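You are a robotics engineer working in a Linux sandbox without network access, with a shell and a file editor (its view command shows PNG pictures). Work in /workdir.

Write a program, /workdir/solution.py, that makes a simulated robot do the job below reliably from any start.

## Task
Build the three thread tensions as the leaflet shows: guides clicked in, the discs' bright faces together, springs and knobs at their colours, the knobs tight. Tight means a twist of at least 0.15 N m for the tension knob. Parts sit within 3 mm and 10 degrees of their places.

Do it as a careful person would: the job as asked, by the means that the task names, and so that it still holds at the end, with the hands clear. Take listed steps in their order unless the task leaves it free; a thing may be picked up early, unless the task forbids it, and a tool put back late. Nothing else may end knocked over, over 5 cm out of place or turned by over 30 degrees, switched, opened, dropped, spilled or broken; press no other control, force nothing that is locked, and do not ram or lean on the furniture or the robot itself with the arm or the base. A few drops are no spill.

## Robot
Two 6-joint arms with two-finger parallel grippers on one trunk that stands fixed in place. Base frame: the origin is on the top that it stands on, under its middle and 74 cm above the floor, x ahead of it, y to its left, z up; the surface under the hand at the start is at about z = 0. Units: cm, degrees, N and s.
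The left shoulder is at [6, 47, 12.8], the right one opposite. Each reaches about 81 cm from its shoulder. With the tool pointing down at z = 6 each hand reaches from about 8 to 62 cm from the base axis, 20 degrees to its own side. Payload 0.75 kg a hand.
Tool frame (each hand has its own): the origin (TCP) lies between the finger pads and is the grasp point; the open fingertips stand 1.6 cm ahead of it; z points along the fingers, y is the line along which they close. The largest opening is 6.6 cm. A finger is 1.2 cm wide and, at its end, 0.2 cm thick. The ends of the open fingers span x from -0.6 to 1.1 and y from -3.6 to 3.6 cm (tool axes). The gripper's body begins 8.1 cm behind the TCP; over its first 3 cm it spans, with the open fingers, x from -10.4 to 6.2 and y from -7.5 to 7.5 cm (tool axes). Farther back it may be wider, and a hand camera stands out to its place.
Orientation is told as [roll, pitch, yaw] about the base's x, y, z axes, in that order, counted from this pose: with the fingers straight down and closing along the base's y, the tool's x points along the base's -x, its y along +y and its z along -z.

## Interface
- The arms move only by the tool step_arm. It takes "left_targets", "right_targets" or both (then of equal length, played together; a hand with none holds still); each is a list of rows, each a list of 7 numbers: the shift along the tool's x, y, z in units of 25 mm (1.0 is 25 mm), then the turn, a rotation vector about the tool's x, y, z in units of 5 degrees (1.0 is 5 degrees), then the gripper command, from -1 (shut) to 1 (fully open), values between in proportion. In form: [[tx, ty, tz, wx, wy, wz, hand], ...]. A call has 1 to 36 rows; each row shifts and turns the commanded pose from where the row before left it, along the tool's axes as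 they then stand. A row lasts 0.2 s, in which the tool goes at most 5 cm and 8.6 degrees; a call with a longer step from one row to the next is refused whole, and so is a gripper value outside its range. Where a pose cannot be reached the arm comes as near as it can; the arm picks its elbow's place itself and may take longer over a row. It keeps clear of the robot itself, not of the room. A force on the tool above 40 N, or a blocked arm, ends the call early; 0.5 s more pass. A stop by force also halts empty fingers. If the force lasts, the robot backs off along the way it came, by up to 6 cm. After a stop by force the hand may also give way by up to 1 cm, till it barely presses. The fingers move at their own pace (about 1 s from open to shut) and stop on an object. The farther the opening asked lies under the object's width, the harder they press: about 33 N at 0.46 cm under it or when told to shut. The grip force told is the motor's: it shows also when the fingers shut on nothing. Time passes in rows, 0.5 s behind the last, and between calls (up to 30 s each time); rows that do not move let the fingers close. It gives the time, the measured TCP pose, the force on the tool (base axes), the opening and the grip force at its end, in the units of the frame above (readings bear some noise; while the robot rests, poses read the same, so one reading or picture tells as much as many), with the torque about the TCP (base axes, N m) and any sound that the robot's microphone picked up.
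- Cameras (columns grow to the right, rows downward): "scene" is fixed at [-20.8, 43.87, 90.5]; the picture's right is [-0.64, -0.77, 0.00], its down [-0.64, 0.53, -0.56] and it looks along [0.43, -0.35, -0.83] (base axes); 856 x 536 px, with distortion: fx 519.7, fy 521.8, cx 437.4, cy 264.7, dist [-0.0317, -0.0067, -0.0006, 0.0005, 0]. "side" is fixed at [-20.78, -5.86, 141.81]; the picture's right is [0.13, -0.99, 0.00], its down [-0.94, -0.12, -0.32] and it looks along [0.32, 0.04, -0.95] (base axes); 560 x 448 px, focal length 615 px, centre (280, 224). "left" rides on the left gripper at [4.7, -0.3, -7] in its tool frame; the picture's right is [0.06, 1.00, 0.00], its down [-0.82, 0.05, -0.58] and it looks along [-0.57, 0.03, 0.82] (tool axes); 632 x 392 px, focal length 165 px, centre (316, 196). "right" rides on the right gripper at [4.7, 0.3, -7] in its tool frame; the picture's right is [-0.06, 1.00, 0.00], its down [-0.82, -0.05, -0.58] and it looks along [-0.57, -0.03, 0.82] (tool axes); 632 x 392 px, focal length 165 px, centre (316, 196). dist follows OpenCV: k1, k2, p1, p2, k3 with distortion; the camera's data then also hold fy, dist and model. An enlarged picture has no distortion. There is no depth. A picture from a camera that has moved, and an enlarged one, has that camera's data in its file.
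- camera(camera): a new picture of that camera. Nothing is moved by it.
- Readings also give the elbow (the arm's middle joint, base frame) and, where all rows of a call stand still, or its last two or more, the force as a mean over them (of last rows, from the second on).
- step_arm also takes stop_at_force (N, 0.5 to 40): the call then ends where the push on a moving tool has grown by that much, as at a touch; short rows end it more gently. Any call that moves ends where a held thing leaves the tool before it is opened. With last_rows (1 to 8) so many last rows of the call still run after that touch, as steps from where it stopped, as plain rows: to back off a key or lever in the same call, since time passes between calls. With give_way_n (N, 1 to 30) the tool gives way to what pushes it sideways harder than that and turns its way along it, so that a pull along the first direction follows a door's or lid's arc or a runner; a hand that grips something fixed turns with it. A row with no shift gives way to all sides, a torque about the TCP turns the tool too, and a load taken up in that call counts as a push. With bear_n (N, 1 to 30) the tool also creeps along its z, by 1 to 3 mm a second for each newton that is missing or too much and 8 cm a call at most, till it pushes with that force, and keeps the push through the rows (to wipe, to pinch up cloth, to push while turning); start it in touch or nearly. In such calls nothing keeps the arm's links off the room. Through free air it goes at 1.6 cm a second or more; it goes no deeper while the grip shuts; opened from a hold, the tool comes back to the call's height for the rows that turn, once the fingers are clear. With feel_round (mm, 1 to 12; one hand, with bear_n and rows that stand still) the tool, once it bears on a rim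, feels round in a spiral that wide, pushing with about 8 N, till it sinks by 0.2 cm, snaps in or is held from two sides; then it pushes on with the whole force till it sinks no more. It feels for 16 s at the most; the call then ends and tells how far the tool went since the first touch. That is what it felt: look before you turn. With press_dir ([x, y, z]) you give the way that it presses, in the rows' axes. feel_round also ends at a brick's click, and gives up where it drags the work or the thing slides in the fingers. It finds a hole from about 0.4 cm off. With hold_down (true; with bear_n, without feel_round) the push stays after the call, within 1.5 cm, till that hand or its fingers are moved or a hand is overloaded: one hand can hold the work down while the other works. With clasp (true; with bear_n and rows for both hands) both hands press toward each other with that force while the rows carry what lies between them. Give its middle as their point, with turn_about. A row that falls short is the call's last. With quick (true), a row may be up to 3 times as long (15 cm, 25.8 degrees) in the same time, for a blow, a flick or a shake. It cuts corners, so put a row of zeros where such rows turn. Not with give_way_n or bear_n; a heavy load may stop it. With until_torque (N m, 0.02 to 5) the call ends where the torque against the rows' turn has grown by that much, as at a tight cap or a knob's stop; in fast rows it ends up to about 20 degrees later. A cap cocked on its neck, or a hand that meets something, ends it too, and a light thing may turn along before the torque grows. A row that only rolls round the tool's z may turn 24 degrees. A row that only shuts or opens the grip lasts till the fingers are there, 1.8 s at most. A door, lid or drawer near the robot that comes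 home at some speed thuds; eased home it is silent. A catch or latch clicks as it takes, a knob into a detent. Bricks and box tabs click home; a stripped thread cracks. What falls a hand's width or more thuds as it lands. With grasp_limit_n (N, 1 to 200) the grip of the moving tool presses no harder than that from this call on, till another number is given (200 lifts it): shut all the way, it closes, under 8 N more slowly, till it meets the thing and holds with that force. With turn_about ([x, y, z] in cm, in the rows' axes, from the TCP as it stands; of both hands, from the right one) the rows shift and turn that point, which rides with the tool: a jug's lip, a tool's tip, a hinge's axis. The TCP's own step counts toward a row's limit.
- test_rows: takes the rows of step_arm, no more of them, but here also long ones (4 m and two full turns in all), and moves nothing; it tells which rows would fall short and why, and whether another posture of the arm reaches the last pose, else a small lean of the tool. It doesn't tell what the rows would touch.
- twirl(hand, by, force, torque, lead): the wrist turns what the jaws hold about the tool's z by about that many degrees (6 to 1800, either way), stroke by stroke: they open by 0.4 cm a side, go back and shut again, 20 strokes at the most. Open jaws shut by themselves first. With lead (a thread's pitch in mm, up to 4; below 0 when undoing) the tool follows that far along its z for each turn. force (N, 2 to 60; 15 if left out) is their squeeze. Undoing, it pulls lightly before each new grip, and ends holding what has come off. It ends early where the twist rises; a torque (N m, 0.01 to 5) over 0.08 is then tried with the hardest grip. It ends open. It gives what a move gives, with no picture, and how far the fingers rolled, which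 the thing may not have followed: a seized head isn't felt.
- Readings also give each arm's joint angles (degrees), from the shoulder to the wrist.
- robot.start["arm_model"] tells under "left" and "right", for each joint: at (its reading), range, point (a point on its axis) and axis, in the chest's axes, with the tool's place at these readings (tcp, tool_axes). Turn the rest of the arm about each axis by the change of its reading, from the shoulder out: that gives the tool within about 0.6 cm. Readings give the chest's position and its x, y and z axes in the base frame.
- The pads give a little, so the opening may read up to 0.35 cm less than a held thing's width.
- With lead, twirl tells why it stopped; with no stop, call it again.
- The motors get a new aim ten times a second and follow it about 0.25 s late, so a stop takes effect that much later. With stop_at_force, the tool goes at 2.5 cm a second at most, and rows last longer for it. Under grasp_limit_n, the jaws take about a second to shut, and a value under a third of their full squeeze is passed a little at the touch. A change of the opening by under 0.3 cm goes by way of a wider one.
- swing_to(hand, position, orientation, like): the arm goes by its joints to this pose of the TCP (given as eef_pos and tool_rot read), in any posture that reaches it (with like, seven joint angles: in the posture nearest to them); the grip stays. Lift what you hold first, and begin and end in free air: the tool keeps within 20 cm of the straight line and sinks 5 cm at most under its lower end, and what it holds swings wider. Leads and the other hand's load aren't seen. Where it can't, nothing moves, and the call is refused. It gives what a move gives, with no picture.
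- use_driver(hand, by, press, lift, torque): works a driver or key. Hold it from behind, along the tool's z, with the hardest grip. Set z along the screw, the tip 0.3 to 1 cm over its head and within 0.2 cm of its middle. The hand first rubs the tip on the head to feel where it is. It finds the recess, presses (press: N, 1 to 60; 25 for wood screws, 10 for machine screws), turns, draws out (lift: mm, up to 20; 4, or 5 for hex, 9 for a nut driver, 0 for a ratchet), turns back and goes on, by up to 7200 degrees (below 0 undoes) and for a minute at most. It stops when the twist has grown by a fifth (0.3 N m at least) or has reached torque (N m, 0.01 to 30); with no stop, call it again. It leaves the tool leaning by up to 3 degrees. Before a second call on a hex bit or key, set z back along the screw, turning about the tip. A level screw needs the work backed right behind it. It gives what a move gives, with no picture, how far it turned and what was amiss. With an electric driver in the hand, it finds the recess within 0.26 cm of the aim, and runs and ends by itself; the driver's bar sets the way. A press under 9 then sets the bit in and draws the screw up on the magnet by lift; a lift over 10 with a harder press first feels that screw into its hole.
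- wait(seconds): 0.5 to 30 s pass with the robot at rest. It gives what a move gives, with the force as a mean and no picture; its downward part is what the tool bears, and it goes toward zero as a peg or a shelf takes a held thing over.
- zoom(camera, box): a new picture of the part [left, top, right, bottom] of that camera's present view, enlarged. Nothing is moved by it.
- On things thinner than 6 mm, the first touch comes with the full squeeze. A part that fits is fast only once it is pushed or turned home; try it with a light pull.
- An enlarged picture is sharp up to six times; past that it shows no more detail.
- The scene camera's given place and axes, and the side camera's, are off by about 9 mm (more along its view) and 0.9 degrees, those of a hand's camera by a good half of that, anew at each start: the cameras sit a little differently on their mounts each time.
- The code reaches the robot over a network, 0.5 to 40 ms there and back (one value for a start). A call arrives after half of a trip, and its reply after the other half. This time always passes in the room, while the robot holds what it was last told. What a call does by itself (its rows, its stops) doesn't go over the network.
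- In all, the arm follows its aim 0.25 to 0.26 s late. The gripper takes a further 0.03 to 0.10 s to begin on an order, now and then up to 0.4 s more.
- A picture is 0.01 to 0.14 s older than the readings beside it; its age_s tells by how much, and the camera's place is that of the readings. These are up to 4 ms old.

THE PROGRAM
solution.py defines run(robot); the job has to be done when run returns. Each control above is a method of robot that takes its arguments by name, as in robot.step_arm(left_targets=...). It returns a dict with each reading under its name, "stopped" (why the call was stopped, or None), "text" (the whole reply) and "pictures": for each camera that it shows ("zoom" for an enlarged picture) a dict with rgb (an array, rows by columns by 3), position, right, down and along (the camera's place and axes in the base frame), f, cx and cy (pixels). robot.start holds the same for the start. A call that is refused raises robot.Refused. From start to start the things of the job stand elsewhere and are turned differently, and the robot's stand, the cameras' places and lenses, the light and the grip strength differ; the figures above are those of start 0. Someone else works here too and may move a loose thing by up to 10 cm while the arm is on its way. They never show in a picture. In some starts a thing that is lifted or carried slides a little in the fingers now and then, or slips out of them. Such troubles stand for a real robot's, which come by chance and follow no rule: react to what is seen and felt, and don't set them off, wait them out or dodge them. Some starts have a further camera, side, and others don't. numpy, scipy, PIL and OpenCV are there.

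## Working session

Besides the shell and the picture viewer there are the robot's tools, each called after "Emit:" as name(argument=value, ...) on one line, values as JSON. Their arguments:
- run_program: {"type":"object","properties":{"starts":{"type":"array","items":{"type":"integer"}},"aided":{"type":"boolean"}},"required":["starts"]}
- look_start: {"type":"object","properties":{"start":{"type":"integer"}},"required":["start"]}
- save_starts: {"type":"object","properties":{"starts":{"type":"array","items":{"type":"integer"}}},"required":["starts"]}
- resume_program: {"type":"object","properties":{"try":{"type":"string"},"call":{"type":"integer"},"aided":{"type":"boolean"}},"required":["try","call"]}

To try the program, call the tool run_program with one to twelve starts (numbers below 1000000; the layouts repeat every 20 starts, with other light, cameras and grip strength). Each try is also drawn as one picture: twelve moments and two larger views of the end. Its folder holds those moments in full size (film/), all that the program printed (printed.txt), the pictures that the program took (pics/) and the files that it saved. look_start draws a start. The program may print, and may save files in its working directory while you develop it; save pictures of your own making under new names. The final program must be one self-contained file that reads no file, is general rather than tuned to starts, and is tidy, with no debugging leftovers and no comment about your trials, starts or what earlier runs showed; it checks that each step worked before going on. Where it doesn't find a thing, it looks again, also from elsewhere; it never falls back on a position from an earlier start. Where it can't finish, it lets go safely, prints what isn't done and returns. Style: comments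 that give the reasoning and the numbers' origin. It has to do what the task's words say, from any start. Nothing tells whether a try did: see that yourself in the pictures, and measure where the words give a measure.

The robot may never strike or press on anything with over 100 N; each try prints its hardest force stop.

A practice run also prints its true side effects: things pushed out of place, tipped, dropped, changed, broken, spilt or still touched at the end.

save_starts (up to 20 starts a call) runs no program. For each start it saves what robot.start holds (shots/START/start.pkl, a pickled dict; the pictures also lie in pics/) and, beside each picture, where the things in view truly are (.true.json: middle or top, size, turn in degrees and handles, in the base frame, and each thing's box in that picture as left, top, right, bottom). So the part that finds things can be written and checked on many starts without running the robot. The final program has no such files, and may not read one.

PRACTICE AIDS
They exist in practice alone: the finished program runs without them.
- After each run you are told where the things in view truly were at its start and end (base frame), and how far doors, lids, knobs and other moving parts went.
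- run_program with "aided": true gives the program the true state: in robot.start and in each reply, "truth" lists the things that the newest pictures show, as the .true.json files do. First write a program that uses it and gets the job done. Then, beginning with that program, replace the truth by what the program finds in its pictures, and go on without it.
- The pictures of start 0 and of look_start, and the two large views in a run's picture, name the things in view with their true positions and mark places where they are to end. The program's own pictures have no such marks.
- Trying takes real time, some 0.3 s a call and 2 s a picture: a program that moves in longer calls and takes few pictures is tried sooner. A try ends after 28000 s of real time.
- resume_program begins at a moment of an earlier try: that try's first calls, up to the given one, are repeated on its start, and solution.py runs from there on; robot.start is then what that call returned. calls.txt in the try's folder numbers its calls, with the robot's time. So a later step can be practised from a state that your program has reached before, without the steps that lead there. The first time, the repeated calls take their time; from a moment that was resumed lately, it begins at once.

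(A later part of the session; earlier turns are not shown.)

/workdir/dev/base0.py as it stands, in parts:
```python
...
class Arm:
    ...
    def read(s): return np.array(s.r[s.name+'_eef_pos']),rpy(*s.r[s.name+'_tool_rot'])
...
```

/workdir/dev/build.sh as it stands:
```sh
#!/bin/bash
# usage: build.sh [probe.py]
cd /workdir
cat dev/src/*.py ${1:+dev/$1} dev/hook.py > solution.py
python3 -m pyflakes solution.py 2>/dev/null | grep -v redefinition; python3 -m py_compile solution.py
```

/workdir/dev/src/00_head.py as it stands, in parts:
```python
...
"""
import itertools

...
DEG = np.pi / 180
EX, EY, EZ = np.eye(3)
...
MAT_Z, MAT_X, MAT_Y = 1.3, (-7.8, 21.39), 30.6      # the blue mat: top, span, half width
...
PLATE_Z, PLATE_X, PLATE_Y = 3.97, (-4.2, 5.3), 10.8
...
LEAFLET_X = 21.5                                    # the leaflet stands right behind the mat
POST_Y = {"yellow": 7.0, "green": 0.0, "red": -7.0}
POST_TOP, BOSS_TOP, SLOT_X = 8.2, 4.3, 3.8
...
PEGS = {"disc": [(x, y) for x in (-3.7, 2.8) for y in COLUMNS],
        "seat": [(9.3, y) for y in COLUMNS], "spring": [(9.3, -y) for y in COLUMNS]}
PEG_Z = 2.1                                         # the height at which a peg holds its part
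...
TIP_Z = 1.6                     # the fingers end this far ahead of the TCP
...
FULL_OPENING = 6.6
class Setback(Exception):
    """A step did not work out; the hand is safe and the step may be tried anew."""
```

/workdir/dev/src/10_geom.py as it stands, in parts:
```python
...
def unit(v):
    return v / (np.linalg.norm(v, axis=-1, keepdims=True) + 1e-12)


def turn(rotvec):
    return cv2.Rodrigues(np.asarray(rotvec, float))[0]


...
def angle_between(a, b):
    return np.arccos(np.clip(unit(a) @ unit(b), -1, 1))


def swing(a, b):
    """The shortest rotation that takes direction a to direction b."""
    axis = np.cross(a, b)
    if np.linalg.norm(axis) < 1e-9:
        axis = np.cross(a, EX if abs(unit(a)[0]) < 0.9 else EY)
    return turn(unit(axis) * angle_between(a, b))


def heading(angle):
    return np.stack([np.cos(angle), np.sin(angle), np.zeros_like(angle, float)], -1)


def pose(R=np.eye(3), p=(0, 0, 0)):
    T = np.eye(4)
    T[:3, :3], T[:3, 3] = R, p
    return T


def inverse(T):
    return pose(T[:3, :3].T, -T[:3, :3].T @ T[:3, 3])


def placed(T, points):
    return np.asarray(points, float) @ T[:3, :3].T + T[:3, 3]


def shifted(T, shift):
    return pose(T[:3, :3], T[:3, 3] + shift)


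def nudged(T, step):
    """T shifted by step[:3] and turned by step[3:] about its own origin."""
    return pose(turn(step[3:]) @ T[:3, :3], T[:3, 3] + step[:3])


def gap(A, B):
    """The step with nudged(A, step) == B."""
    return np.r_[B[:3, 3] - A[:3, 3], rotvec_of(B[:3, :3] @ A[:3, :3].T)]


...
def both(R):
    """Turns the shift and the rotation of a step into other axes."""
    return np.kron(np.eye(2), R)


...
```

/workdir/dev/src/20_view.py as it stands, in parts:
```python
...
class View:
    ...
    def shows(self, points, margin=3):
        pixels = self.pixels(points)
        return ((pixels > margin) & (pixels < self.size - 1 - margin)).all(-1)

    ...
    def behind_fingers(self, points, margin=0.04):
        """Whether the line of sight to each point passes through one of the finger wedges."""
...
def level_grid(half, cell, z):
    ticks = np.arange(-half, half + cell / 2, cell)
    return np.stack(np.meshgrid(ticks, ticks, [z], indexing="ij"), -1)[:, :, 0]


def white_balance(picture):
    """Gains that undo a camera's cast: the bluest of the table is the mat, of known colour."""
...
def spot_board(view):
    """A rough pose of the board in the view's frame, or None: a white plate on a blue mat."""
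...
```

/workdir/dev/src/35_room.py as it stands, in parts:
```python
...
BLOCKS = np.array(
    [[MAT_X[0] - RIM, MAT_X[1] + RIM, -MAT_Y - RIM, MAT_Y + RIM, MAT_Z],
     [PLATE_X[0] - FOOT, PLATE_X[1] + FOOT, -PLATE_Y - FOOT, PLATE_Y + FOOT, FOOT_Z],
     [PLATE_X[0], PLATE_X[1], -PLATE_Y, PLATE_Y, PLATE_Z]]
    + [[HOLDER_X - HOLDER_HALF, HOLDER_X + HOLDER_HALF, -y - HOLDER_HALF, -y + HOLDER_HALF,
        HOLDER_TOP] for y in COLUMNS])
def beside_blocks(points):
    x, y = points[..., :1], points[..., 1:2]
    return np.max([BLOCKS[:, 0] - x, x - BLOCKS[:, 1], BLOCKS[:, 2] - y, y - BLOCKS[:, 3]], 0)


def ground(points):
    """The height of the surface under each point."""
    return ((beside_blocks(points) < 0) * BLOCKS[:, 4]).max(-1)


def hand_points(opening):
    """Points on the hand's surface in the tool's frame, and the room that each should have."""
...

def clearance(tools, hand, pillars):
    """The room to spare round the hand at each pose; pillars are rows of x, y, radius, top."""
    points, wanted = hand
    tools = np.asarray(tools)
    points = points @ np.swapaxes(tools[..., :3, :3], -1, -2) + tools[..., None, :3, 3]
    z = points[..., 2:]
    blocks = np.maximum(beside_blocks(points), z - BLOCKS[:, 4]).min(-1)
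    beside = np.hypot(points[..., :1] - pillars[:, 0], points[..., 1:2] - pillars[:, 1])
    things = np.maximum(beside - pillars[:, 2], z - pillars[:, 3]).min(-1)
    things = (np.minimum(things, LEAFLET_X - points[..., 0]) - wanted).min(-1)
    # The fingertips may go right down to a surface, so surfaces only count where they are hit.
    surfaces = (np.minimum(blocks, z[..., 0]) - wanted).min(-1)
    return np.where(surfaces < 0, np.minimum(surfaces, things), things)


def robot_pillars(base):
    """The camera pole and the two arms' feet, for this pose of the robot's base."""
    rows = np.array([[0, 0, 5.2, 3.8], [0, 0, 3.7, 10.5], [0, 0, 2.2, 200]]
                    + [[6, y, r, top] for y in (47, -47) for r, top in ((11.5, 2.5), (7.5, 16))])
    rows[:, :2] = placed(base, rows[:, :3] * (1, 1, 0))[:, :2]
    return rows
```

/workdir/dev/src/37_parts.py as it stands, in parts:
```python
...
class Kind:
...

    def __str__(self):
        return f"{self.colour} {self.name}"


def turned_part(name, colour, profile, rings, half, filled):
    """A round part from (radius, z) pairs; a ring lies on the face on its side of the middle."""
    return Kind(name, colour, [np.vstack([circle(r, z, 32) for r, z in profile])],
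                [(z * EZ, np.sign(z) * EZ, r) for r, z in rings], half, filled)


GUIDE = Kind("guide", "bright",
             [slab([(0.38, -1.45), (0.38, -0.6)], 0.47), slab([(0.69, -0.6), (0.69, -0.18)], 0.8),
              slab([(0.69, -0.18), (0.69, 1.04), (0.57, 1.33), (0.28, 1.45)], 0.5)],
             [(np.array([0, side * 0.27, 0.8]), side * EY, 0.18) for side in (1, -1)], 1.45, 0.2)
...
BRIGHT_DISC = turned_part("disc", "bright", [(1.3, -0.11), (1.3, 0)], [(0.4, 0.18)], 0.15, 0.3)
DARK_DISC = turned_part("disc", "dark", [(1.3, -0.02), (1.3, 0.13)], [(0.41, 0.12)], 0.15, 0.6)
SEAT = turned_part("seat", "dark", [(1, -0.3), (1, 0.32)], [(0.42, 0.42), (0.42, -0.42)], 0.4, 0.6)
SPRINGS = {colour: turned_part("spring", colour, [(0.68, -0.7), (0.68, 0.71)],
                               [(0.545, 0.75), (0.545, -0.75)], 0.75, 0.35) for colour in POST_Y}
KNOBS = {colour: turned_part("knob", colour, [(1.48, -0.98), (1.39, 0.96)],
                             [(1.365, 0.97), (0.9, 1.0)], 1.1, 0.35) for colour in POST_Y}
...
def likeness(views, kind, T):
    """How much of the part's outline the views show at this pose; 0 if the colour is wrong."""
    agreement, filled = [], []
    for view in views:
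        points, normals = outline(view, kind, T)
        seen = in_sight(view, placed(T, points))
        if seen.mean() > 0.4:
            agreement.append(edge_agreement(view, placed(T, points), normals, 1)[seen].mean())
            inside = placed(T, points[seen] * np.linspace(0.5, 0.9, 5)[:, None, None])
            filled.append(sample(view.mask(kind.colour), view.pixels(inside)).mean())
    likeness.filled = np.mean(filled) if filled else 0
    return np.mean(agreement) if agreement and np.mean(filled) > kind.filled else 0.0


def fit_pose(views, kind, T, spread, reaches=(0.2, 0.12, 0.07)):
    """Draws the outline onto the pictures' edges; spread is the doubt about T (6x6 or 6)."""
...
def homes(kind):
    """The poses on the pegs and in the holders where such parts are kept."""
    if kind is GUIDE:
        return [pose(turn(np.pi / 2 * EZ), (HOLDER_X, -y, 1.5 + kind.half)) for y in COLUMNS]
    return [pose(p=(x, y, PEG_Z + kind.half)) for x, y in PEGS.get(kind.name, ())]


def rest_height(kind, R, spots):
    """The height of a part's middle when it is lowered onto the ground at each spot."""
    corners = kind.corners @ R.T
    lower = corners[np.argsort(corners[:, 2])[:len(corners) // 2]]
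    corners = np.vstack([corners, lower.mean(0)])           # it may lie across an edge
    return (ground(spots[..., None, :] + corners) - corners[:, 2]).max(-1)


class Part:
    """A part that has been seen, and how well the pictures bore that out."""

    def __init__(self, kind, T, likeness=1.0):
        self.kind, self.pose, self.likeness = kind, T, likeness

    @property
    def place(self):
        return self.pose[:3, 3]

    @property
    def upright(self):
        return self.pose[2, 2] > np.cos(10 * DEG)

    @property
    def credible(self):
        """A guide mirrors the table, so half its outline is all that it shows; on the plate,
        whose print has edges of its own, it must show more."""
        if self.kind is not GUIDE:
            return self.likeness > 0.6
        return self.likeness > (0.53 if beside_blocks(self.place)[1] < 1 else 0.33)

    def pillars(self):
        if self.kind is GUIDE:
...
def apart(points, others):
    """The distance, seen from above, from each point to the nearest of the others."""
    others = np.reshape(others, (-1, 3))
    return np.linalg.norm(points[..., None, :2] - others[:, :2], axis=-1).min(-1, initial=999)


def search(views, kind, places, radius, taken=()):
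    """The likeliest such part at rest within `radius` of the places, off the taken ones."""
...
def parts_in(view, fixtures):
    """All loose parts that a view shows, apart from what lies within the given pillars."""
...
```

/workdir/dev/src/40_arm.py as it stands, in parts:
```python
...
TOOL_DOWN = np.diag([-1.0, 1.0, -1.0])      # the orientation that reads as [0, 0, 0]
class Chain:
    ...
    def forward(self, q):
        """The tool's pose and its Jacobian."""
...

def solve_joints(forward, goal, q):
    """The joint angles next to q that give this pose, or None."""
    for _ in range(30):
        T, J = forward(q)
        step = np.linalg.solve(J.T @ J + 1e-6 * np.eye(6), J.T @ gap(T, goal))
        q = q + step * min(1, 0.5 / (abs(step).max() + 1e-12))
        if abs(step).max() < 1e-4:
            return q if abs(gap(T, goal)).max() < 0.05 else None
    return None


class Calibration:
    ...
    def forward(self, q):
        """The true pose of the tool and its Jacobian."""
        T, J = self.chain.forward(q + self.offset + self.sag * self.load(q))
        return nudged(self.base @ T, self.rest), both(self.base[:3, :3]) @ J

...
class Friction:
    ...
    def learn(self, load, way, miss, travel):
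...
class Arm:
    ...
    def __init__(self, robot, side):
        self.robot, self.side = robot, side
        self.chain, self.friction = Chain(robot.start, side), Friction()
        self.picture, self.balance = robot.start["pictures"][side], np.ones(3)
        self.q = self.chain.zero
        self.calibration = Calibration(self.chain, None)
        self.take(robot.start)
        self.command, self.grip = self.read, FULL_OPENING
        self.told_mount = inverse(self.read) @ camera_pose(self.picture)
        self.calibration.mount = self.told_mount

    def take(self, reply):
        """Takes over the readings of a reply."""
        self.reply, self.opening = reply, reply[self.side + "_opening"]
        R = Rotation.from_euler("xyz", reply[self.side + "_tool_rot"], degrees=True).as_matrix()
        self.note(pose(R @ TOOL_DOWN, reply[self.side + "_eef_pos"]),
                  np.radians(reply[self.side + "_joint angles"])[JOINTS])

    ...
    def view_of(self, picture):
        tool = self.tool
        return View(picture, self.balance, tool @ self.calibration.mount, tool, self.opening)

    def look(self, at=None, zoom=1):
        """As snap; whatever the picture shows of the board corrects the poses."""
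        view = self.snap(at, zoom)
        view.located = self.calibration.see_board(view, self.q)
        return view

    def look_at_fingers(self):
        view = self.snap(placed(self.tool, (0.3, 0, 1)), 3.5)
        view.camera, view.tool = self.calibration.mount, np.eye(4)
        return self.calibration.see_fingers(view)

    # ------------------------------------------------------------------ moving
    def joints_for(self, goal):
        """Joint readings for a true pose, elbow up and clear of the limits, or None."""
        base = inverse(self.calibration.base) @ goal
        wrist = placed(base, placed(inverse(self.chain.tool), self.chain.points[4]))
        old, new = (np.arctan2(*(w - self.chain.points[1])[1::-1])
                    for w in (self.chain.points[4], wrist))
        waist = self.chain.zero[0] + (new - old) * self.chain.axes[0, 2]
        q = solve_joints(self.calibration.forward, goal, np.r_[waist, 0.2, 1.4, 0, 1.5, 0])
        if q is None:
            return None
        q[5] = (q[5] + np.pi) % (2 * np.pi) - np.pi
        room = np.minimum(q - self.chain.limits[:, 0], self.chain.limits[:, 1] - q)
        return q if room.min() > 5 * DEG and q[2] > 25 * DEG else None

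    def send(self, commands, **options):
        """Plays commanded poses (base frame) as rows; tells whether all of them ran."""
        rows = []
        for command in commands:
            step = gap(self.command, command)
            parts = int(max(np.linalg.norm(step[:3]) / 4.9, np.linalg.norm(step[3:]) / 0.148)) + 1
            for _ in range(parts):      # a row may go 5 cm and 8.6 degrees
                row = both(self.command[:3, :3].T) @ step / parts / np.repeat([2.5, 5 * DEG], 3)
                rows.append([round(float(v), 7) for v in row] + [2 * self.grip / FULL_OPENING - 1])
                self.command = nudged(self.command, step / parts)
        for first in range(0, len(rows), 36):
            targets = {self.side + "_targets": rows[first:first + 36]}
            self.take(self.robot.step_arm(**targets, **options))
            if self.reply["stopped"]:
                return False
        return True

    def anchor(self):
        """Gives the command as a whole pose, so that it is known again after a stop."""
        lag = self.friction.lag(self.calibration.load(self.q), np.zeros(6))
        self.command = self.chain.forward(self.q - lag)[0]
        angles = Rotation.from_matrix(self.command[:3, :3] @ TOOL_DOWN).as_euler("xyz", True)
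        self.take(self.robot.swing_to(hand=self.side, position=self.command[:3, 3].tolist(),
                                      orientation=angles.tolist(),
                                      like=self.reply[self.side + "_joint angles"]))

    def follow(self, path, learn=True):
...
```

View /workdir/view/m1.jpg

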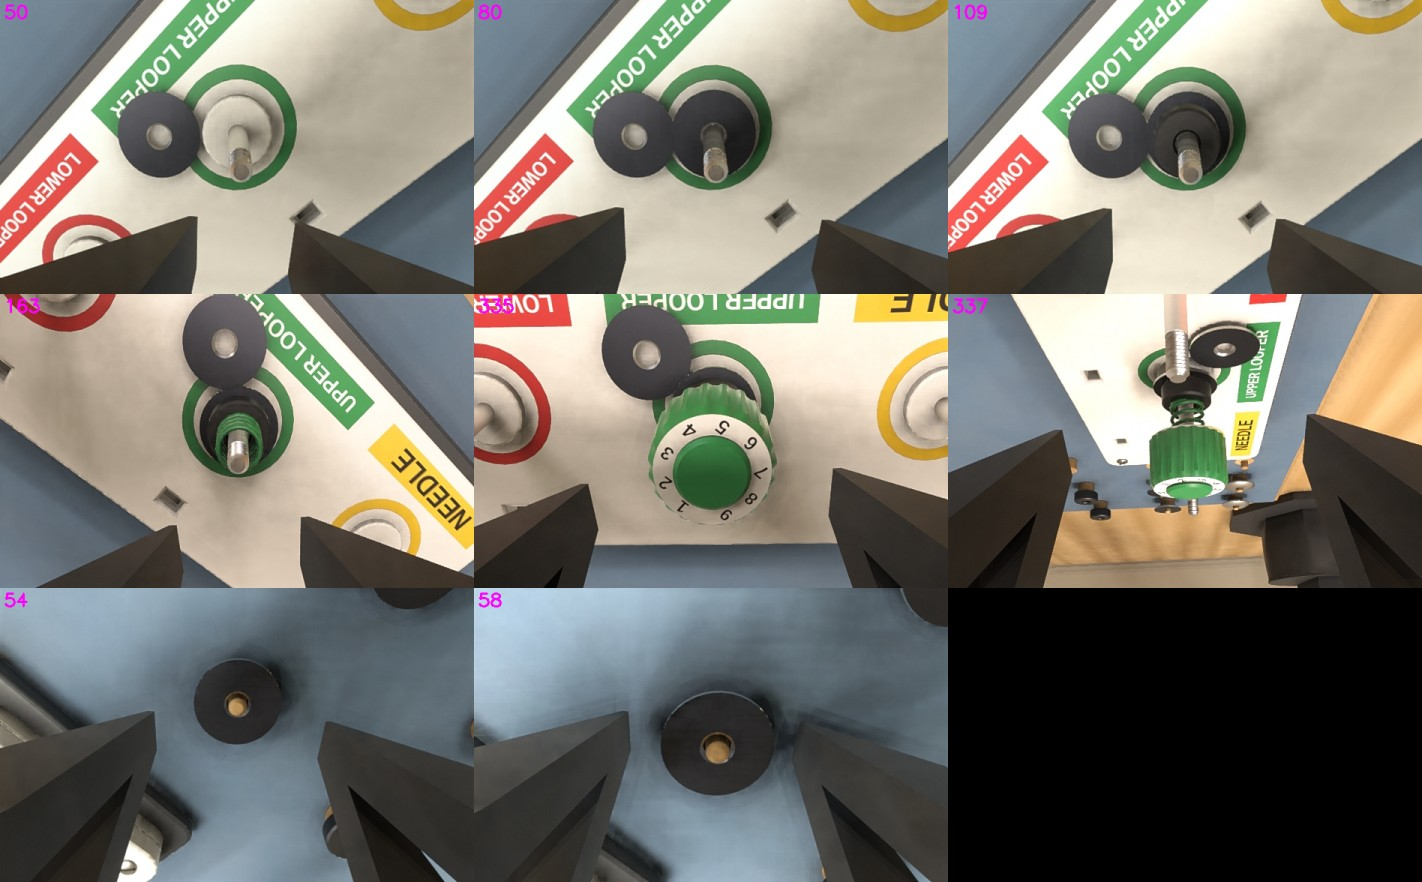

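```bash
cd /workdir/dev/src; python3 - <<'E'
import re
def sub(f,a,b,n=1):
    s=open(f).read();assert s.count(a)>=1,(f,a);open(f,'w').write(s.replace(a,b,n))
def between(f,a,b,new):
    s=open(f).read();i=s.index(a);j=s.index(b,i) if b else len(s);open(f,'w').write(s[:i]+new+s[j:])
sub('10_geom.py','''def swing(a, b):''','''def angle_about(axis, a, b):
    """The signed angle from a to b, seen along a unit axis."""
    return np.arctan2(np.linalg.det([axis, a, b]), a @ b - (a @ axis) * (b @ axis))


def wrapped(angle):
    return (angle + np.pi) % (2 * np.pi) - np.pi


def swing(a, b):''')
sub('10_geom.py','''def nudged(T, step):''','''def raised(T, height):
    return pose(T[:3, :3], T[:3, 3] + height * EZ)


def nudged(T, step):''')
between('35_room.py','def clearance','def robot_pillars','''def clearance(tools, hand, pillars):
    """The room that the hand has to spare at each pose: to the surfaces, and to the things.

    Things are given as pillars: rows of x, y, radius and top.
    """
    points, wanted = hand
    tools = np.asarray(tools)
    points = points @ np.swapaxes(tools[..., :3, :3], -1, -2) + tools[..., None, :3, 3]
    z = points[..., 2:]
    blocks = np.maximum(beside_blocks(points), z - BLOCKS[:, 4]).min(-1)
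    beside = np.hypot(points[..., :1] - pillars[:, 0], points[..., 1:2] - pillars[:, 1])
    things = np.maximum(beside - pillars[:, 2], z - pillars[:, 3]).min(-1)
    return np.array([(np.minimum(blocks, z[..., 0]) - wanted).min(-1),
                     (np.minimum(things, LEAFLET_X - points[..., 0]) - wanted).min(-1)])


''')
sub('40_arm.py','''

def solve_joints''','''
    def backward(self, T):
        """The joint angles for a pose, with the elbow up and the wrist bent down, or None."""
        motion, axes = T @ inverse(self.tool), self.axes
        shoulder, elbow, wrist = self.points[[1, 2, 4]]
        upper, fore, span = elbow - shoulder, wrist - elbow, placed(motion, wrist) - shoulder
        lengths = np.linalg.norm([upper, fore], axis=1)
        bend = (span @ span - lengths @ lengths) / (2 * lengths.prod())
        if abs(bend) > 1:
            return None
        waist = angle_about(axes[0], upper + fore, span)
        bend = np.arccos(bend) - angle_about(axes[2], upper, fore)
        lift = angle_about(axes[1], upper + turn(bend * axes[2]) @ fore,
                           turn(-waist * axes[0]) @ span)
        # What is left of the rotation is the wrist's: a roll, a pitch and a roll.
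        pitch = angle_about(axes[4], axes[3], axes[5])
        frame = np.c_[axes[3], axes[4], np.cross(axes[3], axes[4])]
        rest = ((turn(waist * axes[0]) @ turn((lift + bend) * axes[1]) @ frame).T
                @ motion[:3, :3] @ turn(pitch * axes[4]) @ frame)
        turns = Rotation.from_matrix(rest).as_euler("XYX") - (0, pitch, 0)
        return wrapped(self.zero + np.r_[waist, lift, bend, turns])


def solve_joints''')
sub('40_arm.py','''        self.command, self.grip = self.read, FULL_OPENING
''','''        self.command, self.adrift, self.grip = self.read, True, FULL_OPENING
''')
between('40_arm.py','    def joints_for',None,'''    def joints_for(self, goal):
        """Joint readings that give a true pose, to a fraction of a degree, or None."""
        q = self.chain.backward(inverse(self.calibration.base) @ goal)
        # A stretched elbow or a straight wrist would turn small moves into large ones.
        if q is None or q[2] < 27 * DEG or q[4] < 25 * DEG or abs(q[3]) > 95 * DEG:
            return None
        q = q - self.calibration.offset - self.calibration.sag * self.calibration.load(q)
        room = np.minimum(q - self.chain.limits[:, 0], self.chain.limits[:, 1] - q)
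        return q if room.min() > 5 * DEG else None

    def play(self, rows, **options):
        """Plays rows of steps in the tool's axes; tells whether all of them ran."""
        rows = np.c_[np.array(rows) / np.repeat([2.5, 5 * DEG], 3),
                     np.full(len(rows), 2 * self.grip / FULL_OPENING - 1)].round(7).tolist()
        for first in range(0, len(rows), 36):
            targets = {self.side + "_targets": rows[first:first + 36]}
            self.take(self.robot.step_arm(**targets, **options))
            if self.reply["stopped"] or "bear_n" in options:
                self.adrift = True          # the robot has moved the command by itself
                break
        return not self.reply["stopped"]

    def anchor(self):
        """Gives the command as a whole pose, so that it is known again."""
        lag = self.friction.lag(self.calibration.load(self.q), np.zeros(6))
        self.command, self.adrift = self.chain.forward(self.q - lag)[0], False
        angles = Rotation.from_matrix(self.command[:3, :3] @ TOOL_DOWN).as_euler("xyz", True)
        try:
            self.take(self.robot.swing_to(hand=self.side, position=self.command[:3, 3].tolist(),
                                          orientation=angles.tolist(),
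                                          like=self.reply[self.side + "_joint angles"]))
        except self.robot.Refused:
            self.command = self.read

    def follow(self, path, learn=True, **options):
        """Leads the joints through a list of readings, commanding beyond their friction."""
        if self.adrift:
            self.anchor()
        start, last, commands, rows = self.q, self.q, [], []
        for q in path:
            load, way = self.calibration.load(q), np.clip((q - last) / (0.1 * DEG), -1, 1)
            commands.append(q - self.friction.lag(load, way))
            last = q
        # A joint left at the edge of its play creeps on, so the last row takes the pull off.
        for q in commands + [commands[-1], last - self.friction.lag(load, 0.3 * way)]:
            step = gap(self.command, self.chain.forward(q)[0])
            parts = int(max(np.linalg.norm(step[:3]) / 4.9, np.linalg.norm(step[3:]) / 0.148)) + 1
            for _ in range(parts):      # a row may go 5 cm and 8.6 degrees
                rows.append(both(self.command[:3, :3].T) @ step / parts)
                self.command = nudged(self.command, step / parts)
        if not self.play(rows, **options):
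            if options:
                return False
            raise Setback(f"the {self.side} arm was stopped: {self.reply['stopped']}")
        if learn:
            self.friction.learn(load, way, self.q - last, abs(last - start)[:5].max())
        return True

    def go(self, *goals, pace=2.0, learn=True, **options):
        """Goes in straight lines, `pace` cm a row, slowing toward the end.

        In touch with something, a miss tells nothing of the friction: learn must be off.
        """
        path, q, here = [], self.q, self.tool
        for goal in goals:
            step = gap(here, goal)
            rows = int(max(np.linalg.norm(step[:3]) / pace, np.linalg.norm(step[3:]) / 0.14)) + 1
            shares = np.arange(1, rows + 1) / rows
            if goal is goals[-1] and np.linalg.norm(step[:3]) > 0.6 * rows:
                shares = np.r_[shares[:-1], 1 - 0.25 / rows, 1]
            for share in shares:
                q = solve_joints(self.calibration.forward, nudged(here, share * step), q)
                if q is None:
                    raise Setback("the way leads out of the arm's reach")
                path.append(q)
            here = goal
        return self.follow(path, learn, **options)

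    def settle(self, goal, tolerance):
        """Goes to a pose again and again till it is met sideways; a move scatters by 1 mm."""
        for _ in range(10):
            self.go(goal, pace=1.0)
            miss = gap(self.tool, goal)
            if np.hypot(*miss[:2]) < tolerance and abs(miss[2]) < 0.12:
                return
            tolerance *= 1.05

    def roll(self, angle):
        """Turns the wrist alone; such a row may go 24 degrees."""
        count = int(abs(angle) / (23 * DEG)) + 1
        self.command = self.command @ pose(turn(angle * EZ))
        self.play([np.r_[0, 0, 0, 0, 0, angle / count]] * count)

    def set_grip(self, opening, **options):
        self.grip = float(np.clip(opening, 0, FULL_OPENING))
        self.play([np.zeros(6)], **options)


''')
sub('37_parts.py','''    likeness.filled = np.mean(filled) if filled else 0
''','')
sub('37_parts.py','''    def __str__(self):
        return f"{self.colour} {self.name}"
''','''    def __str__(self):
        return f"{self.colour} {self.name}"

    def alike(self, T):
        """The poses that cannot be told from T."""
        spins = range(0, 360, 180 if self.name == "guide" else 15)
        flips = (0, np.pi) if self.name in ("spring", "seat") and T[2, 2] < 0.5 else (0,)
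        return [T @ pose(turn(flip * EX) @ turn(spin * DEG * EZ)) for flip in flips for spin in spins]
''')
E
cat > 50_plan.py <<'E'
# ============================================================================ planning
PAD = np.array([0.28, 0, TIP_Z - 0.45])     # where on the pads a part is held
SPARE = 1.3                                 # the open fingers are this much wider than the part
HOVER = 3.0                                 # a part is looked at from this far above its grip


class Bench:
    """What is known to stand on the table."""

    def __init__(self):
        self.fixtures = [(0, y, radius, top) for y in POST_Y.values()
                         for radius, top in ((0.35, POST_TOP), (1.1, BOSS_TOP))]
        self.robot, self.loose, self.built = [], [], []
        self.lost_at = {}           # by name, where a part was last before it went missing

    def pillars(self, but=None):
        pegs = [(x, y, 0.6, PEG_Z + 0.6) for spots in PEGS.values() for x, y in spots
                if but is None or apart(but.place, (x, y, 0)) > 0.5]
        parts = [row for part in self.loose + self.built if part is not but for row in part.pillars()]
        return np.array([*self.robot, *self.fixtures, *pegs, *parts])

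    def take_in(self, view):
        """Replaces what was known of the middle of a view by what the view shows."""
        built = [row for part in self.built for row in part.pillars()]
        seen = [part for part in parts_in(view, [*self.robot, *self.fixtures, *built])
                if part.place[0] < LEAFLET_X and view.shows(part.place, 20)
                # The plate's print looks like many things; only a lost part can be there.
                and (not part.on_plate or part.kind.name in self.lost_at)]
        for part in self.loose:
            in_view = view.shows(part.place, 45) and not view.behind_fingers(part.place, 0.6)
            if not in_view and apart(part.place, [other.place for other in seen]) > 1:
                seen.append(part)
        self.loose = seen

    def free_spots(self, arms):
        """Level spots with room for the fingers, those that both arms reach best first."""
        spots = level_grid(24, 1, 0).reshape(-1, 3)
        x, y, radius, top = self.pillars().T
        room = np.hypot(spots[:, :1] - x, spots[:, 1:2] - y) - radius - np.where(top > 10, 8, 3.5)
        spots = spots[(room.min(1) > 0) & (abs(beside_blocks(spots)).min(1) > 3)
                      & (ground(spots) <= MAT_Z) & (spots[:, 0] < LEAFLET_X - 9)]
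        reach = np.max([apart(spots, arm.shoulder) for arm in arms], 0)
        chosen = []
        for spot in spots[np.argsort(reach)]:
            if len(chosen) < 5 and apart(spot, chosen) > 5:
                chosen.append(spot)
        return chosen


def holds(kind):
    """The poses in the tool's frame in which a part can be held: from above, leaning, sideways."""
    handle = 0.65 * EZ if kind is GUIDE else np.zeros(3)        # a guide's head, over its collar
    for side in (0, 90) if kind is GUIDE else (0,):
        for lean in range(-180, 180, 15):
            R = turn(lean * DEG * EY) @ TOOL_DOWN @ turn(side * DEG * EZ)
            yield pose(R, PAD - R @ handle)


def width(kind, hold):
    return 0.5 if kind is GUIDE and abs(hold[1, 1]) > 0.7 else 2 * kind.radius


def stances(arm, kind, poses, hold, pillars, rise, may_lift):
    """The ways to have the hand round a part at one of these poses, best first.

    Each is (cost, the part's pose, the tool's pose).  The hand must be able to come down
    from `rise` above; it may stay up to `may_lift` higher to keep its tips off the ground.
    """
    tools = np.array(poses) @ inverse(hold)
    level = (tools[:, 2, 2] < -np.cos(62 * DEG)) & (abs(tools[:, 2, 1]) < 0.3)
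    if not level.any():
        return []
    poses, tools = np.array(poses)[level], tools[level]
    hand = [np.concatenate(lists) for lists in zip(hand_points(width(kind, hold) + SPARE),
                                                   hand_points(width(kind, hold) + 0.4))]
    lifts = np.zeros(len(tools))
    for _ in range(3):
        lift = np.maximum(0, -clearance(tools, hand, pillars[:1])[0])
        tools[:, 2, 3] += lift
        lifts += lift
    surfaces, things = clearance(tools, hand, pillars)
    found = []
    for i in np.flatnonzero((lifts <= may_lift) & (surfaces > -0.02) & (things > -0.15)):
        q = arm.joints_for(raised(tools[i], rise))
        if q is not None and arm.joints_for(tools[i]) is not None:
            lean = np.arccos(min(1, -tools[i, 2, 2]))
            cost = ((lean / (30 * DEG)) ** 2 + 2 * lifts[i] + 3 * abs(tools[i, 2, 1])
                    + 4 * np.exp(-things[i] / 0.3) + 2 * np.exp(-(q[2] / DEG - 27) / 10)
                    + 0.03 * q[5] ** 2)
            found.append((cost, poses[i], tools[i]))
    return sorted(found, key=lambda stance: stance[0])


def entry_height(kind, target):
    """How far above its place a part is when it meets the mouth of its slot or its post."""
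    return (PLATE_Z if kind is GUIDE else POST_TOP) + kind.half - target[2, 3]


def build_stances(arm, bench, kind, hold, target):
    # A knob is turned by the wrist alone, and a guide is pressed in by its broad faces.
    if -hold[2, 2] < np.cos((12 if kind.name == "knob" else 47) * DEG):
        return []
    if kind is GUIDE and width(kind, hold) > 1:
        return []
    pillars = bench.pillars()
    pillars = pillars[np.hypot(*(pillars[:, :2] - target[:2, 3]).T) > 0.1]      # not its own stack
    return stances(arm, kind, kind.alike(target), hold, pillars,
                   entry_height(kind, target) + 1.5, 0.3)


def rest_stances(arm, bench, kind, hold, spot, tilt):
    """The ways to set a held part down at a spot, tilted by this much about the closing line."""
    poses = []
    for yaw, sign in itertools.product(range(0, 360, 20), (1, -1) if tilt else (1,)):
        R = turn(yaw * DEG * EZ) @ turn(sign * tilt * DEG * hold[1, :3])
        # A part that is left lying is easiest to stand up if its top points to the shoulder.
        if not 55 < tilt <= 90 or R[:, 2] @ unit(arm.shoulder - spot) > 0.3:
            poses.append(pose(R, spot + rest_height(kind, R, spot) * EZ))
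    return stances(arm, kind, poses, hold, bench.pillars(), HOVER, 0.3)


def grips(arms, bench, part):
    """For each arm and hold the best grip on a loose part: (cost, arm, hold, tool's pose)."""
    found = []
    for arm, hold in itertools.product(arms, holds(part.kind)):
        best = stances(arm, part.kind, part.kind.alike(part.pose), hold, bench.pillars(part),
                       HOVER, 0.5 if part.kind.name == "disc" else 0.4)[:1]
        found += [(cost, arm, hold, tool) for cost, _, tool in best]
    return sorted(found, key=lambda grip: grip[0])


def rest_tilts(kind, turn_over=False):
    """The tilts at which a part is set down, in the order of their use.

    A knob or a spring let go at up to 30 degrees rocks upright; a guide would fall.  A disc
    set on its rim, well past the vertical, falls onto its other face.
    """
    if turn_over:
        return 120, 105
    return {"guide": (0, 90), "disc": (0, 30)}.get(kind.name, (0, 15, 30, 90, 105))


def plan(arms, bench, part, kind, target):
    """How to take a part: the arm, its pose, and the tilts for setting it down, if need be.

    A part that no arm can build in as it lies is first stood where both arms reach it.
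    """
    options = grips(arms, bench, part)
    ways = [(cost + stance[0], arm, tool) for cost, arm, hold, tool in options
            for stance in build_stances(arm, bench, kind, hold, target)[:1]]
    if ways and part.kind is kind:
        return *min(ways, key=lambda way: way[0])[1:], None
    spots = bench.free_spots(arms)
    for tilt, spot in itertools.product(rest_tilts(kind, part.kind is not kind), spots):
        ways = [(cost + stance[0], arm, tool) for cost, arm, hold, tool in options
                for stance in rest_stances(arm, bench, kind, hold, spot, tilt)[:1]]
        if ways:
            return *min(ways, key=lambda way: way[0])[1:], tilt
    part.likeness = 0
    raise Setback(f"no hand can get at the {part.kind}")


E
cat > 60_skills.py <<'E'
# ============================================================================ the hand's skills
class Worker(Arm):
    """An arm that finds its way round the bench, and takes, carries and builds in parts."""

    def __init__(self, robot, side, bench):
        super().__init__(robot, side)
        self.bench, self.sign = bench, 1 if side == "left" else -1
        self.held = self.hold = None        # the kind in the fingers, and its pose in the tool
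        self.parked, self.chance = False, np.random.default_rng(0)

    def down_at(self, x, y, z):
        """The tool pointing down at a place in the base frame; y counts toward its own side."""
        return self.calibration.base @ pose(TOOL_DOWN, (x, self.sign * y, z))

    def play(self, rows, **options):
        done = super().play(rows, **options)
        if self.held and self.opening < 0.6 * width(self.held, self.hold):
            kind, self.held = self.held, None
            self.bench.lost_at[kind.name] = self.tool[:3, 3]
            raise Setback(f"the {kind} slipped out of the fingers")
        return done

    # ------------------------------------------------------------------ getting about
    def get_ready(self):
        """Goes to its own side, clear of the board, and learns where its camera sits."""
        self.go(self.down_at(24, 47, 26), pace=3)
        self.parked = True
        for opening in (2, FULL_OPENING):
            self.set_grip(opening)
            self.look_at_fingers()

    def find_board(self):
        self.parked = False
        for x, y in ((21, 8), (21, 18), (20, -2), (23, 12)):
            self.go(self.down_at(x, y, 33), pace=3)
            picture = self.robot.camera(camera=self.side)["pictures"][self.side]
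            self.balance = white_balance(picture)
            board = spot_board(self.view_of(picture))
            if board is None:
                continue
            before = copy.copy(self.calibration)
            self.calibration.base = inverse(board)
            self.look()
            if self.look(PLATE_Z * EZ, 2).located:
                break
            self.calibration = before
        else:
            raise Setback(f"the {self.side} hand cannot find the board")
        # Pictures from other postures tell the joints' offsets from the board's place.
        for y, yaw in ((7, 0), (20, 80)):
            self.bench.robot = robot_pillars(self.calibration.base)
            self.gaze(np.array([2.0, self.sign * y, PLATE_Z]), 19, -self.sign * yaw * DEG)
            self.look()

    def park(self):
        if not self.parked:
            self.travel(self.down_at(24, 47, 26))
            self.parked = True

    def travel(self, goal):
        """Goes to a pose by the joints, in an arc that clears everything on the bench."""
        end = self.joints_for(goal)
        end = end if end is None else solve_joints(self.calibration.forward, goal, end)
        if end is None:
            raise Setback("a pose is out of the arm's reach")
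        points, wanted = hand_points(max(self.opening, self.grip))
        if self.held:
            points = np.vstack([points, placed(self.hold, self.held.corners)])
            wanted = np.r_[wanted, np.zeros(len(self.held.corners))]
        pillars, ends = self.bench.pillars(), np.array([self.q, end])
        levers = np.array([55, 55, 40, 18, 22, 18])     # cm that the hand moves per radian

        def arc(bends, count):
            t = (0.5 - 0.5 * np.cos(np.linspace(0, np.pi, count)))[:, None]
            t = 0.5 * t + 0.5 * np.linspace(0, 1, count)[:, None]
            return (ends[0] + (ends[1] - ends[0]) * t * t * (3 - 2 * t)
                    + 3 * t * (1 - t) * (bends[0] * (1 - t) + bends[1] * t))

        # Leaning the shoulder back lifts the hand; if no lift does, ever wilder arcs are tried.
        for attempt in range(150):
            bends = np.zeros((2, 6))
            bends[:, 1] = -(attempt % 8) * 5 * DEG
            bends += attempt // 8 * self.chance.normal(size=(2, 6)) * DEG * (2, 1.5, 2.5, 0, 1, 5)
            length = np.linalg.norm(np.diff(arc(bends, 20), axis=0) * levers, axis=1).sum()
            path = arc(bends, int(length / 1.2) + 5)
            if ((path[1:] < self.chain.limits[:, 0]) | (path[1:] > self.chain.limits[:, 1])).any():
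                continue
            tools = np.array([self.calibration.forward(q)[0] for q in path])
            room = clearance(tools, (points, wanted), pillars).min(0)
            # Under way the hand strays by up to a cm; near the ends it is slow and exact.
            needed = np.min([room[i] - 0.25 + 0.15 * apart(tools[:, :3, 3], tools[i, :3, 3])
                             for i in (0, -1)], 0)
            if (room > np.minimum(needed, 1.5)).all():
                self.follow(arc(bends, int(length / 2.8) + 5)[1:])
                return
        raise Setback("there is no clear way for the hand")

    def gaze(self, point, distance, yaw=None, unlike=()):
        """Brings the camera to look at a point, if need be from another side than before."""
        self.grip = FULL_OPENING
        hand, pillars, options = hand_points(FULL_OPENING), self.bench.pillars(), []
        slant = (8 if distance > 22 else 20) * DEG      # far views must pass above the fingers
        ahead = self.calibration.mount[:3, 3] + distance * (turn(-slant * EY) @ EZ)
        for angle, lean in itertools.product(np.arange(-180, 180, 15) * DEG, (12, -5, 30, 45)):
            R = turn(angle * EZ) @ turn(-lean * DEG * EY) @ TOOL_DOWN
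            tool = pose(R, point - R @ ahead)
            q = self.joints_for(tool)
            if q is None or clearance(tool, hand, pillars).min() < 1.5:
                continue
            sight = placed(tool, self.calibration.mount[:3, 3]) - point
            cost = abs(q - self.q).sum() / 2 if yaw is None else abs(wrapped(angle - yaw))
            cost += abs(lean - 12) / 15 + 3 * hidden(point, sight, pillars)
            cost += sum(8 * max(0, 0.6 - angle_between(sight, view.eye - point)) for view in unlike)
            options.append((cost, tool))
        if not options:
            raise Setback("the camera cannot get near enough")
        self.travel(min(options, key=lambda option: option[0])[1])

    # ------------------------------------------------------------------ loose parts
    def survey(self, point, yaw=None):
        point = point * (1, 1, 0) + MAT_Z * EZ
        self.gaze(point, 26, yaw)
        self.bench.take_in(self.look(point, 2.5))

    def inspect(self, part):
        """Measures a part from two sides."""
        views = []
        for _ in range(2):
            self.gaze(part.place, 18, unlike=views)
            self.look()
            views.append(self.look(part.place, 4))
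        self.bench.loose.remove(part)
        taken = [other.place for other in self.bench.loose + self.bench.built]
        seen = search(views, part.kind, [part.place], 1.5, taken)
        if not seen.credible:
            self.bench.lost_at[part.kind.name] = part.place
            raise Setback(f"the {part.kind} is not where it was seen")
        self.bench.loose.append(seen)
        return seen

    def pick_up(self, part, tool):
        kind = part.kind
        expected = width(kind, inverse(tool) @ part.pose)
        self.grip = expected + SPARE
        self.travel(raised(tool, HOVER))
        self.look()
        view = self.look(part.place, 3)
        T = fit_pose([view], kind, part.pose, (0.3, 0.3, 0.02, 0.01, 0.01, 0.1), (0.35, 0.2, 0.12, 0.07))
        print('hover', kind, gap(part.pose, T) / U, likeness([view], kind, T))  # DEV
        if not Part(kind, T, likeness([view], kind, T) + 0.08).credible:
            part.likeness = 0
            raise Setback(f"the {kind} does not lie as it did")
        tool = T @ inverse(part.pose) @ tool
        self.settle(raised(tool, min(HOVER, kind.half + 1)), 0.15)
        for _ in range(3):
            self.go(tool, pace=0.6, learn=False)
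            if abs(gap(self.tool, tool)[:3]).max() < 0.1:
                break
        print('at grip', gap(tool, self.tool) / U)  # DEV
        # A spring is open wire, so it is squeezed no harder than it needs.
        self.set_grip(0, grasp_limit_n=15 if kind.name == "spring" else 200)
        print('gripped', self.opening, expected, gap(tool, self.tool) / U)  # DEV
        if abs(self.opening - expected + 0.08) > 0.25:
            part.likeness = 0
            self.set_grip(expected + SPARE)
            raise Setback(f"the fingers missed the {kind}")
        # The pads have centred the part and turned it square to them.
        hold = min((inverse(self.tool) @ other for other in kind.alike(T)), key=lambda H: H[2, 2])
        across = hold[:3, np.argmax(abs(hold[1, :2]))] if kind is GUIDE else EY - hold[1, 2] * hold[:3, 2]
        R = swing(across * np.sign(across[1]), EY) @ hold[:3, :3]
        self.held, self.hold = kind, pose(R, hold[:3, 3] * (1, 0, 1))
        self.bench.loose.remove(part)
        self.go(raised(self.tool, HOVER), pace=0.6)

    def measure_hold(self):
        """Looks how the part sits in the fingers now; it may have slid or swung."""
        self.look()
        view = self.look(placed(self.tool, self.hold[:3, 3]), 4)
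        axes = both(view.tool[:3, :3])

        def fit(step, spread):
            T = fit_pose([view], self.held, view.tool @ nudged(self.hold, np.array(step)),
                         axes @ np.diag(np.square(spread)) @ axes.T)
            return likeness([view], self.held, T), inverse(view.tool) @ T

        merit, hold = fit(np.zeros(6), (0.06, 0.02, 0.02, 0.005, 0.01, 0.01))
        print('hold', self.hold[:3, 3], gap(self.hold, hold) / U, merit)  # DEV
        slid = max((fit((x, 0, z, 0, swung * DEG, 0), (0.2, 0.02, 0.2, 0.01, 0.15, 0.01))
                    for x in (-0.3, 0, 0.3) for z in (0, 0.3) for swung in (-25, 0, 25)),
                   key=lambda fitted: fitted[0])
        print('slid', gap(self.hold, slid[1]) / U, slid[0])  # DEV
        if slid[0] > merit + 0.1:
            merit, hold = slid
        change, self.hold = gap(self.hold, hold), hold
        return np.linalg.norm(change[3:])

    def let_go(self, rise):
        self.held = None
        self.set_grip(self.opening + SPARE)
        self.go(raised(self.tool, rise), pace=1.0)

    def set_down(self, spots, tilts):
        """Sets the held part down on a free spot and looks how it came to rest."""
        kind = self.held
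        for tilt, spot in itertools.product(tilts, spots):
            for _, T, tool in rest_stances(self, self.bench, kind, self.hold, spot, tilt)[:1]:
                self.travel(raised(tool, 2))
                if self.measure_hold() < 20 * DEG:
                    tool = T @ inverse(self.hold)
                self.settle(raised(tool, 0.5), 0.3)
                self.go(raised(tool, -0.05), pace=0.2, learn=False)
                print('set down', gap(tool, self.tool) / U)  # DEV
                self.let_go(HOVER)
                self.bench.loose.append(Part(kind, T, 0))
                self.survey(spot)
                return
        raise Setback(f"there is no free spot for the {kind}")

    # ------------------------------------------------------------------ building in
    def height_over(self, T):
        """How far the held part is above a pose."""
        return (self.tool @ self.hold)[2, 3] - T[2, 3]

    def bring_over(self, target):
        """Carries the held part to just above its post or slot; returns its pose at the mouth."""
        for _ in range(3):
            options = build_stances(self, self.bench, self.held, self.hold, target)
            if not options:
                break
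            if self.held.name == "knob":
                options.sort(key=lambda stance: -self.free_turn(stance[2], 1))
            mouth = raised(options[0][1], entry_height(self.held, target))
            self.travel(raised(mouth, 1.2) @ inverse(self.hold))
            if self.measure_hold() < 5 * DEG:
                return mouth
        raise Setback(f"the {self.held} sits askew in the fingers")

    def enter(self, target, depth):
        """Gets the held part `depth` past the mouth.  A miss only rests on the rim, since
        pushing on would swing the part out of the fingers."""
        for attempt in range(6):
            mouth = self.bring_over(target)
            # Later tries go round the measured place, in case that is off.
            aim = shifted(mouth, (attempt > 1) * 0.1 * heading(attempt * np.pi / 2)) @ inverse(self.hold)
            self.settle(raised(aim, 0.3), 0.05)
            for _ in range(3):
                self.go(raised(aim, -depth - 0.2), pace=0.3, learn=False)
                print('enter', self.height_over(mouth), gap(aim, self.tool) / U)  # DEV
                if self.height_over(mouth) < -depth:
                    return raised(mouth, -entry_height(self.held, target))
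            self.go(raised(aim, 1.2), pace=0.6, learn=False)
        raise Setback(f"the {self.held} does not go in")

    def thread(self, target):
        """Slides a disc, seat or spring down its post."""
        rise = entry_height(self.held, target) + 1
        target = self.enter(target, 0.3)
        # It is let go a little above its place, where the fingertips are clear of the stack.
        self.go(raised(target, 0.25) @ inverse(self.hold), pace=0.4, learn=False)
        print('lowered', self.height_over(target), gap(target @ inverse(self.hold), self.tool) / U)  # DEV
        self.let_go(rise)

    def click_in(self, target):
        """Presses a guide into its slot."""
        target = self.enter(target, 0.1)
        for force in (20, 28):
            down = self.tool[:3, :3].T @ -EZ
            self.play([np.zeros(6)] * 6, bear_n=force, feel_round=3, press_dir=down.tolist())
            print('pressed', self.height_over(target), self.reply["text"][:400])  # DEV
            if "snap" in self.reply["text"] or self.height_over(target) < 0.2:
                break
        self.let_go(HOVER)

    def free_turn(self, tool, way):
        """How far the wrist can roll from a pose: in one call, and with room left to tighten."""
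        q = self.joints_for(tool)
        if q is None:
            return 0
        angles = np.arange(0, np.clip(140 * DEG - way * q[5], 0.01, 261 * DEG), 10 * DEG)
        tools = [tool @ pose(turn(way * angle * EZ)) for angle in angles]
        clear = clearance(tools, hand_points(FULL_OPENING), self.bench.robot)[1] > 0
        return angles[max(0, np.cumprod(clear).sum() - 1)]

    def twist(self):
        return abs(np.array(self.reply[self.side + "_moment"]) @ self.read[:3, 2])

    def screw_down(self, target):
        """Sets a knob on its post and turns it, stroke by stroke, till it is tight."""
        kind, target = self.held, self.enter(target, 0.28)
        height, turned = entry_height(kind, target) - 0.42, 0
        for stroke in range(24):
            start, arc = self.q[5], self.free_turn(self.tool, 1)
            knob = pose((self.tool @ self.hold)[:3, :3], target[:3, 3])
            knob = pose(swing(knob[:3, 2], EZ) @ knob[:3, :3], target[:3, 3])
            push = 0.4 if stroke == 0 else 0.05
            goals = [raised(nudged(knob, np.r_[0, 0, 0, 0, 0, -angle]), height - push) @ inverse(self.hold)
                     for angle in np.linspace(0, arc, int(arc / 0.138) + 2)[1:]]
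            resisted = not self.go(*goals, learn=False, until_torque=0.15)
            turned += self.q[5] - start
            height = max(0, height - 0.1 * (self.q[5] - start) / (2 * np.pi))
            print('stroke', stroke, turned / DEG, self.height_over(target), self.twist(), self.reply["stopped"], self.opening)  # DEV
            while resisted and self.twist() < 0.4 and self.q[5] < 168 * DEG and self.q[5] < start + arc + 60 * DEG:
                self.roll(4 * DEG)
                print('tighten', self.q[5] / DEG, self.twist(), self.opening)  # DEV
            if resisted and self.twist() >= 0.4:
                self.let_go(HOVER)
                return
            self.held = None
            self.set_grip(2 * kind.radius + 1.7)
            self.hold = pose(TOOL_DOWN, (0.2, 0, PAD[2] - 0.1))

            def grip_pose():
                R = swing(self.tool[:3, 2], -EZ) @ self.tool[:3, :3]
                return pose(R, target[:3, 3] + height * EZ - R @ self.hold[:3, 3])

            if self.adrift or np.linalg.norm(gap(self.tool, grip_pose())[:3]) > 0.25:
                self.go(grip_pose(), learn=False)
            self.roll(-self.free_turn(self.tool, -1))
            self.settle(grip_pose(), 0.12)
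            self.set_grip(0)
            self.held = kind
        self.let_go(HOVER)
        raise Setback(f"the {kind} does not get tight")

    def is_built(self, kind, target):
        """Whether a picture shows the part at its place."""
        self.gaze(target[:3, 3], 17)
        view = self.look(target[:3, 3], 4)
        T = fit_pose([view], kind, target, (0.05, 0.05, 0.05, 0.01, 0.01, 0.02), (0.12, 0.07))
        print('built?', kind, gap(target, T) / U, likeness([view], kind, T))  # DEV
        return Part(kind, T, likeness([view], kind, T) + 0.15).credible


E
cat > 70_job.py <<'E'
# ============================================================================ the job
def leaflet_steps():
    """(kind, its pose when built in, the post's colour) in the leaflet's order."""
    steps = [(GUIDE, pose(turn(np.pi / 2 * EZ), (SLOT_X, y, 4.5)), post)
             for post, y in POST_Y.items()]
    floor = BOSS_TOP
    for layer in (BRIGHT_DISC, DARK_DISC, SEAT, SPRINGS, KNOBS):
        for post, y in POST_Y.items():
            kind = layer[post] if isinstance(layer, dict) else layer
            steps.append((kind, pose(p=(0, y, floor + kind.half)), post))
        floor += 2 * kind.half
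    return steps


class Job:
    def __init__(self, robot):
        self.bench, self.steps = Bench(), leaflet_steps()
        self.arms = [Worker(robot, side, self.bench) for side in ("left", "right")]
        self.searches = 0

    def use(self, arm):
        """The arms work one at a time; the other waits on its own side."""
        for other in self.arms:
            if other is not arm:
                other.park()
        arm.parked = False
        return arm

    def nearest(self, point):
        return self.use(min(self.arms, key=lambda arm: apart(point, arm.shoulder) + 12 * arm.parked))

    def get_ready(self):
        for arm in self.arms:
            arm.get_ready()
        for arm in self.arms:
            self.use(arm).find_board()
            for x in (4, -9):
                arm.survey(np.array([x, 23.0 * arm.sign, 0]), 0)

    def find(self, kind):
        """The loose part to take next; the table is searched if one is missing."""
        def same(other):
            return other is kind or other.name == kind.name == "disc"

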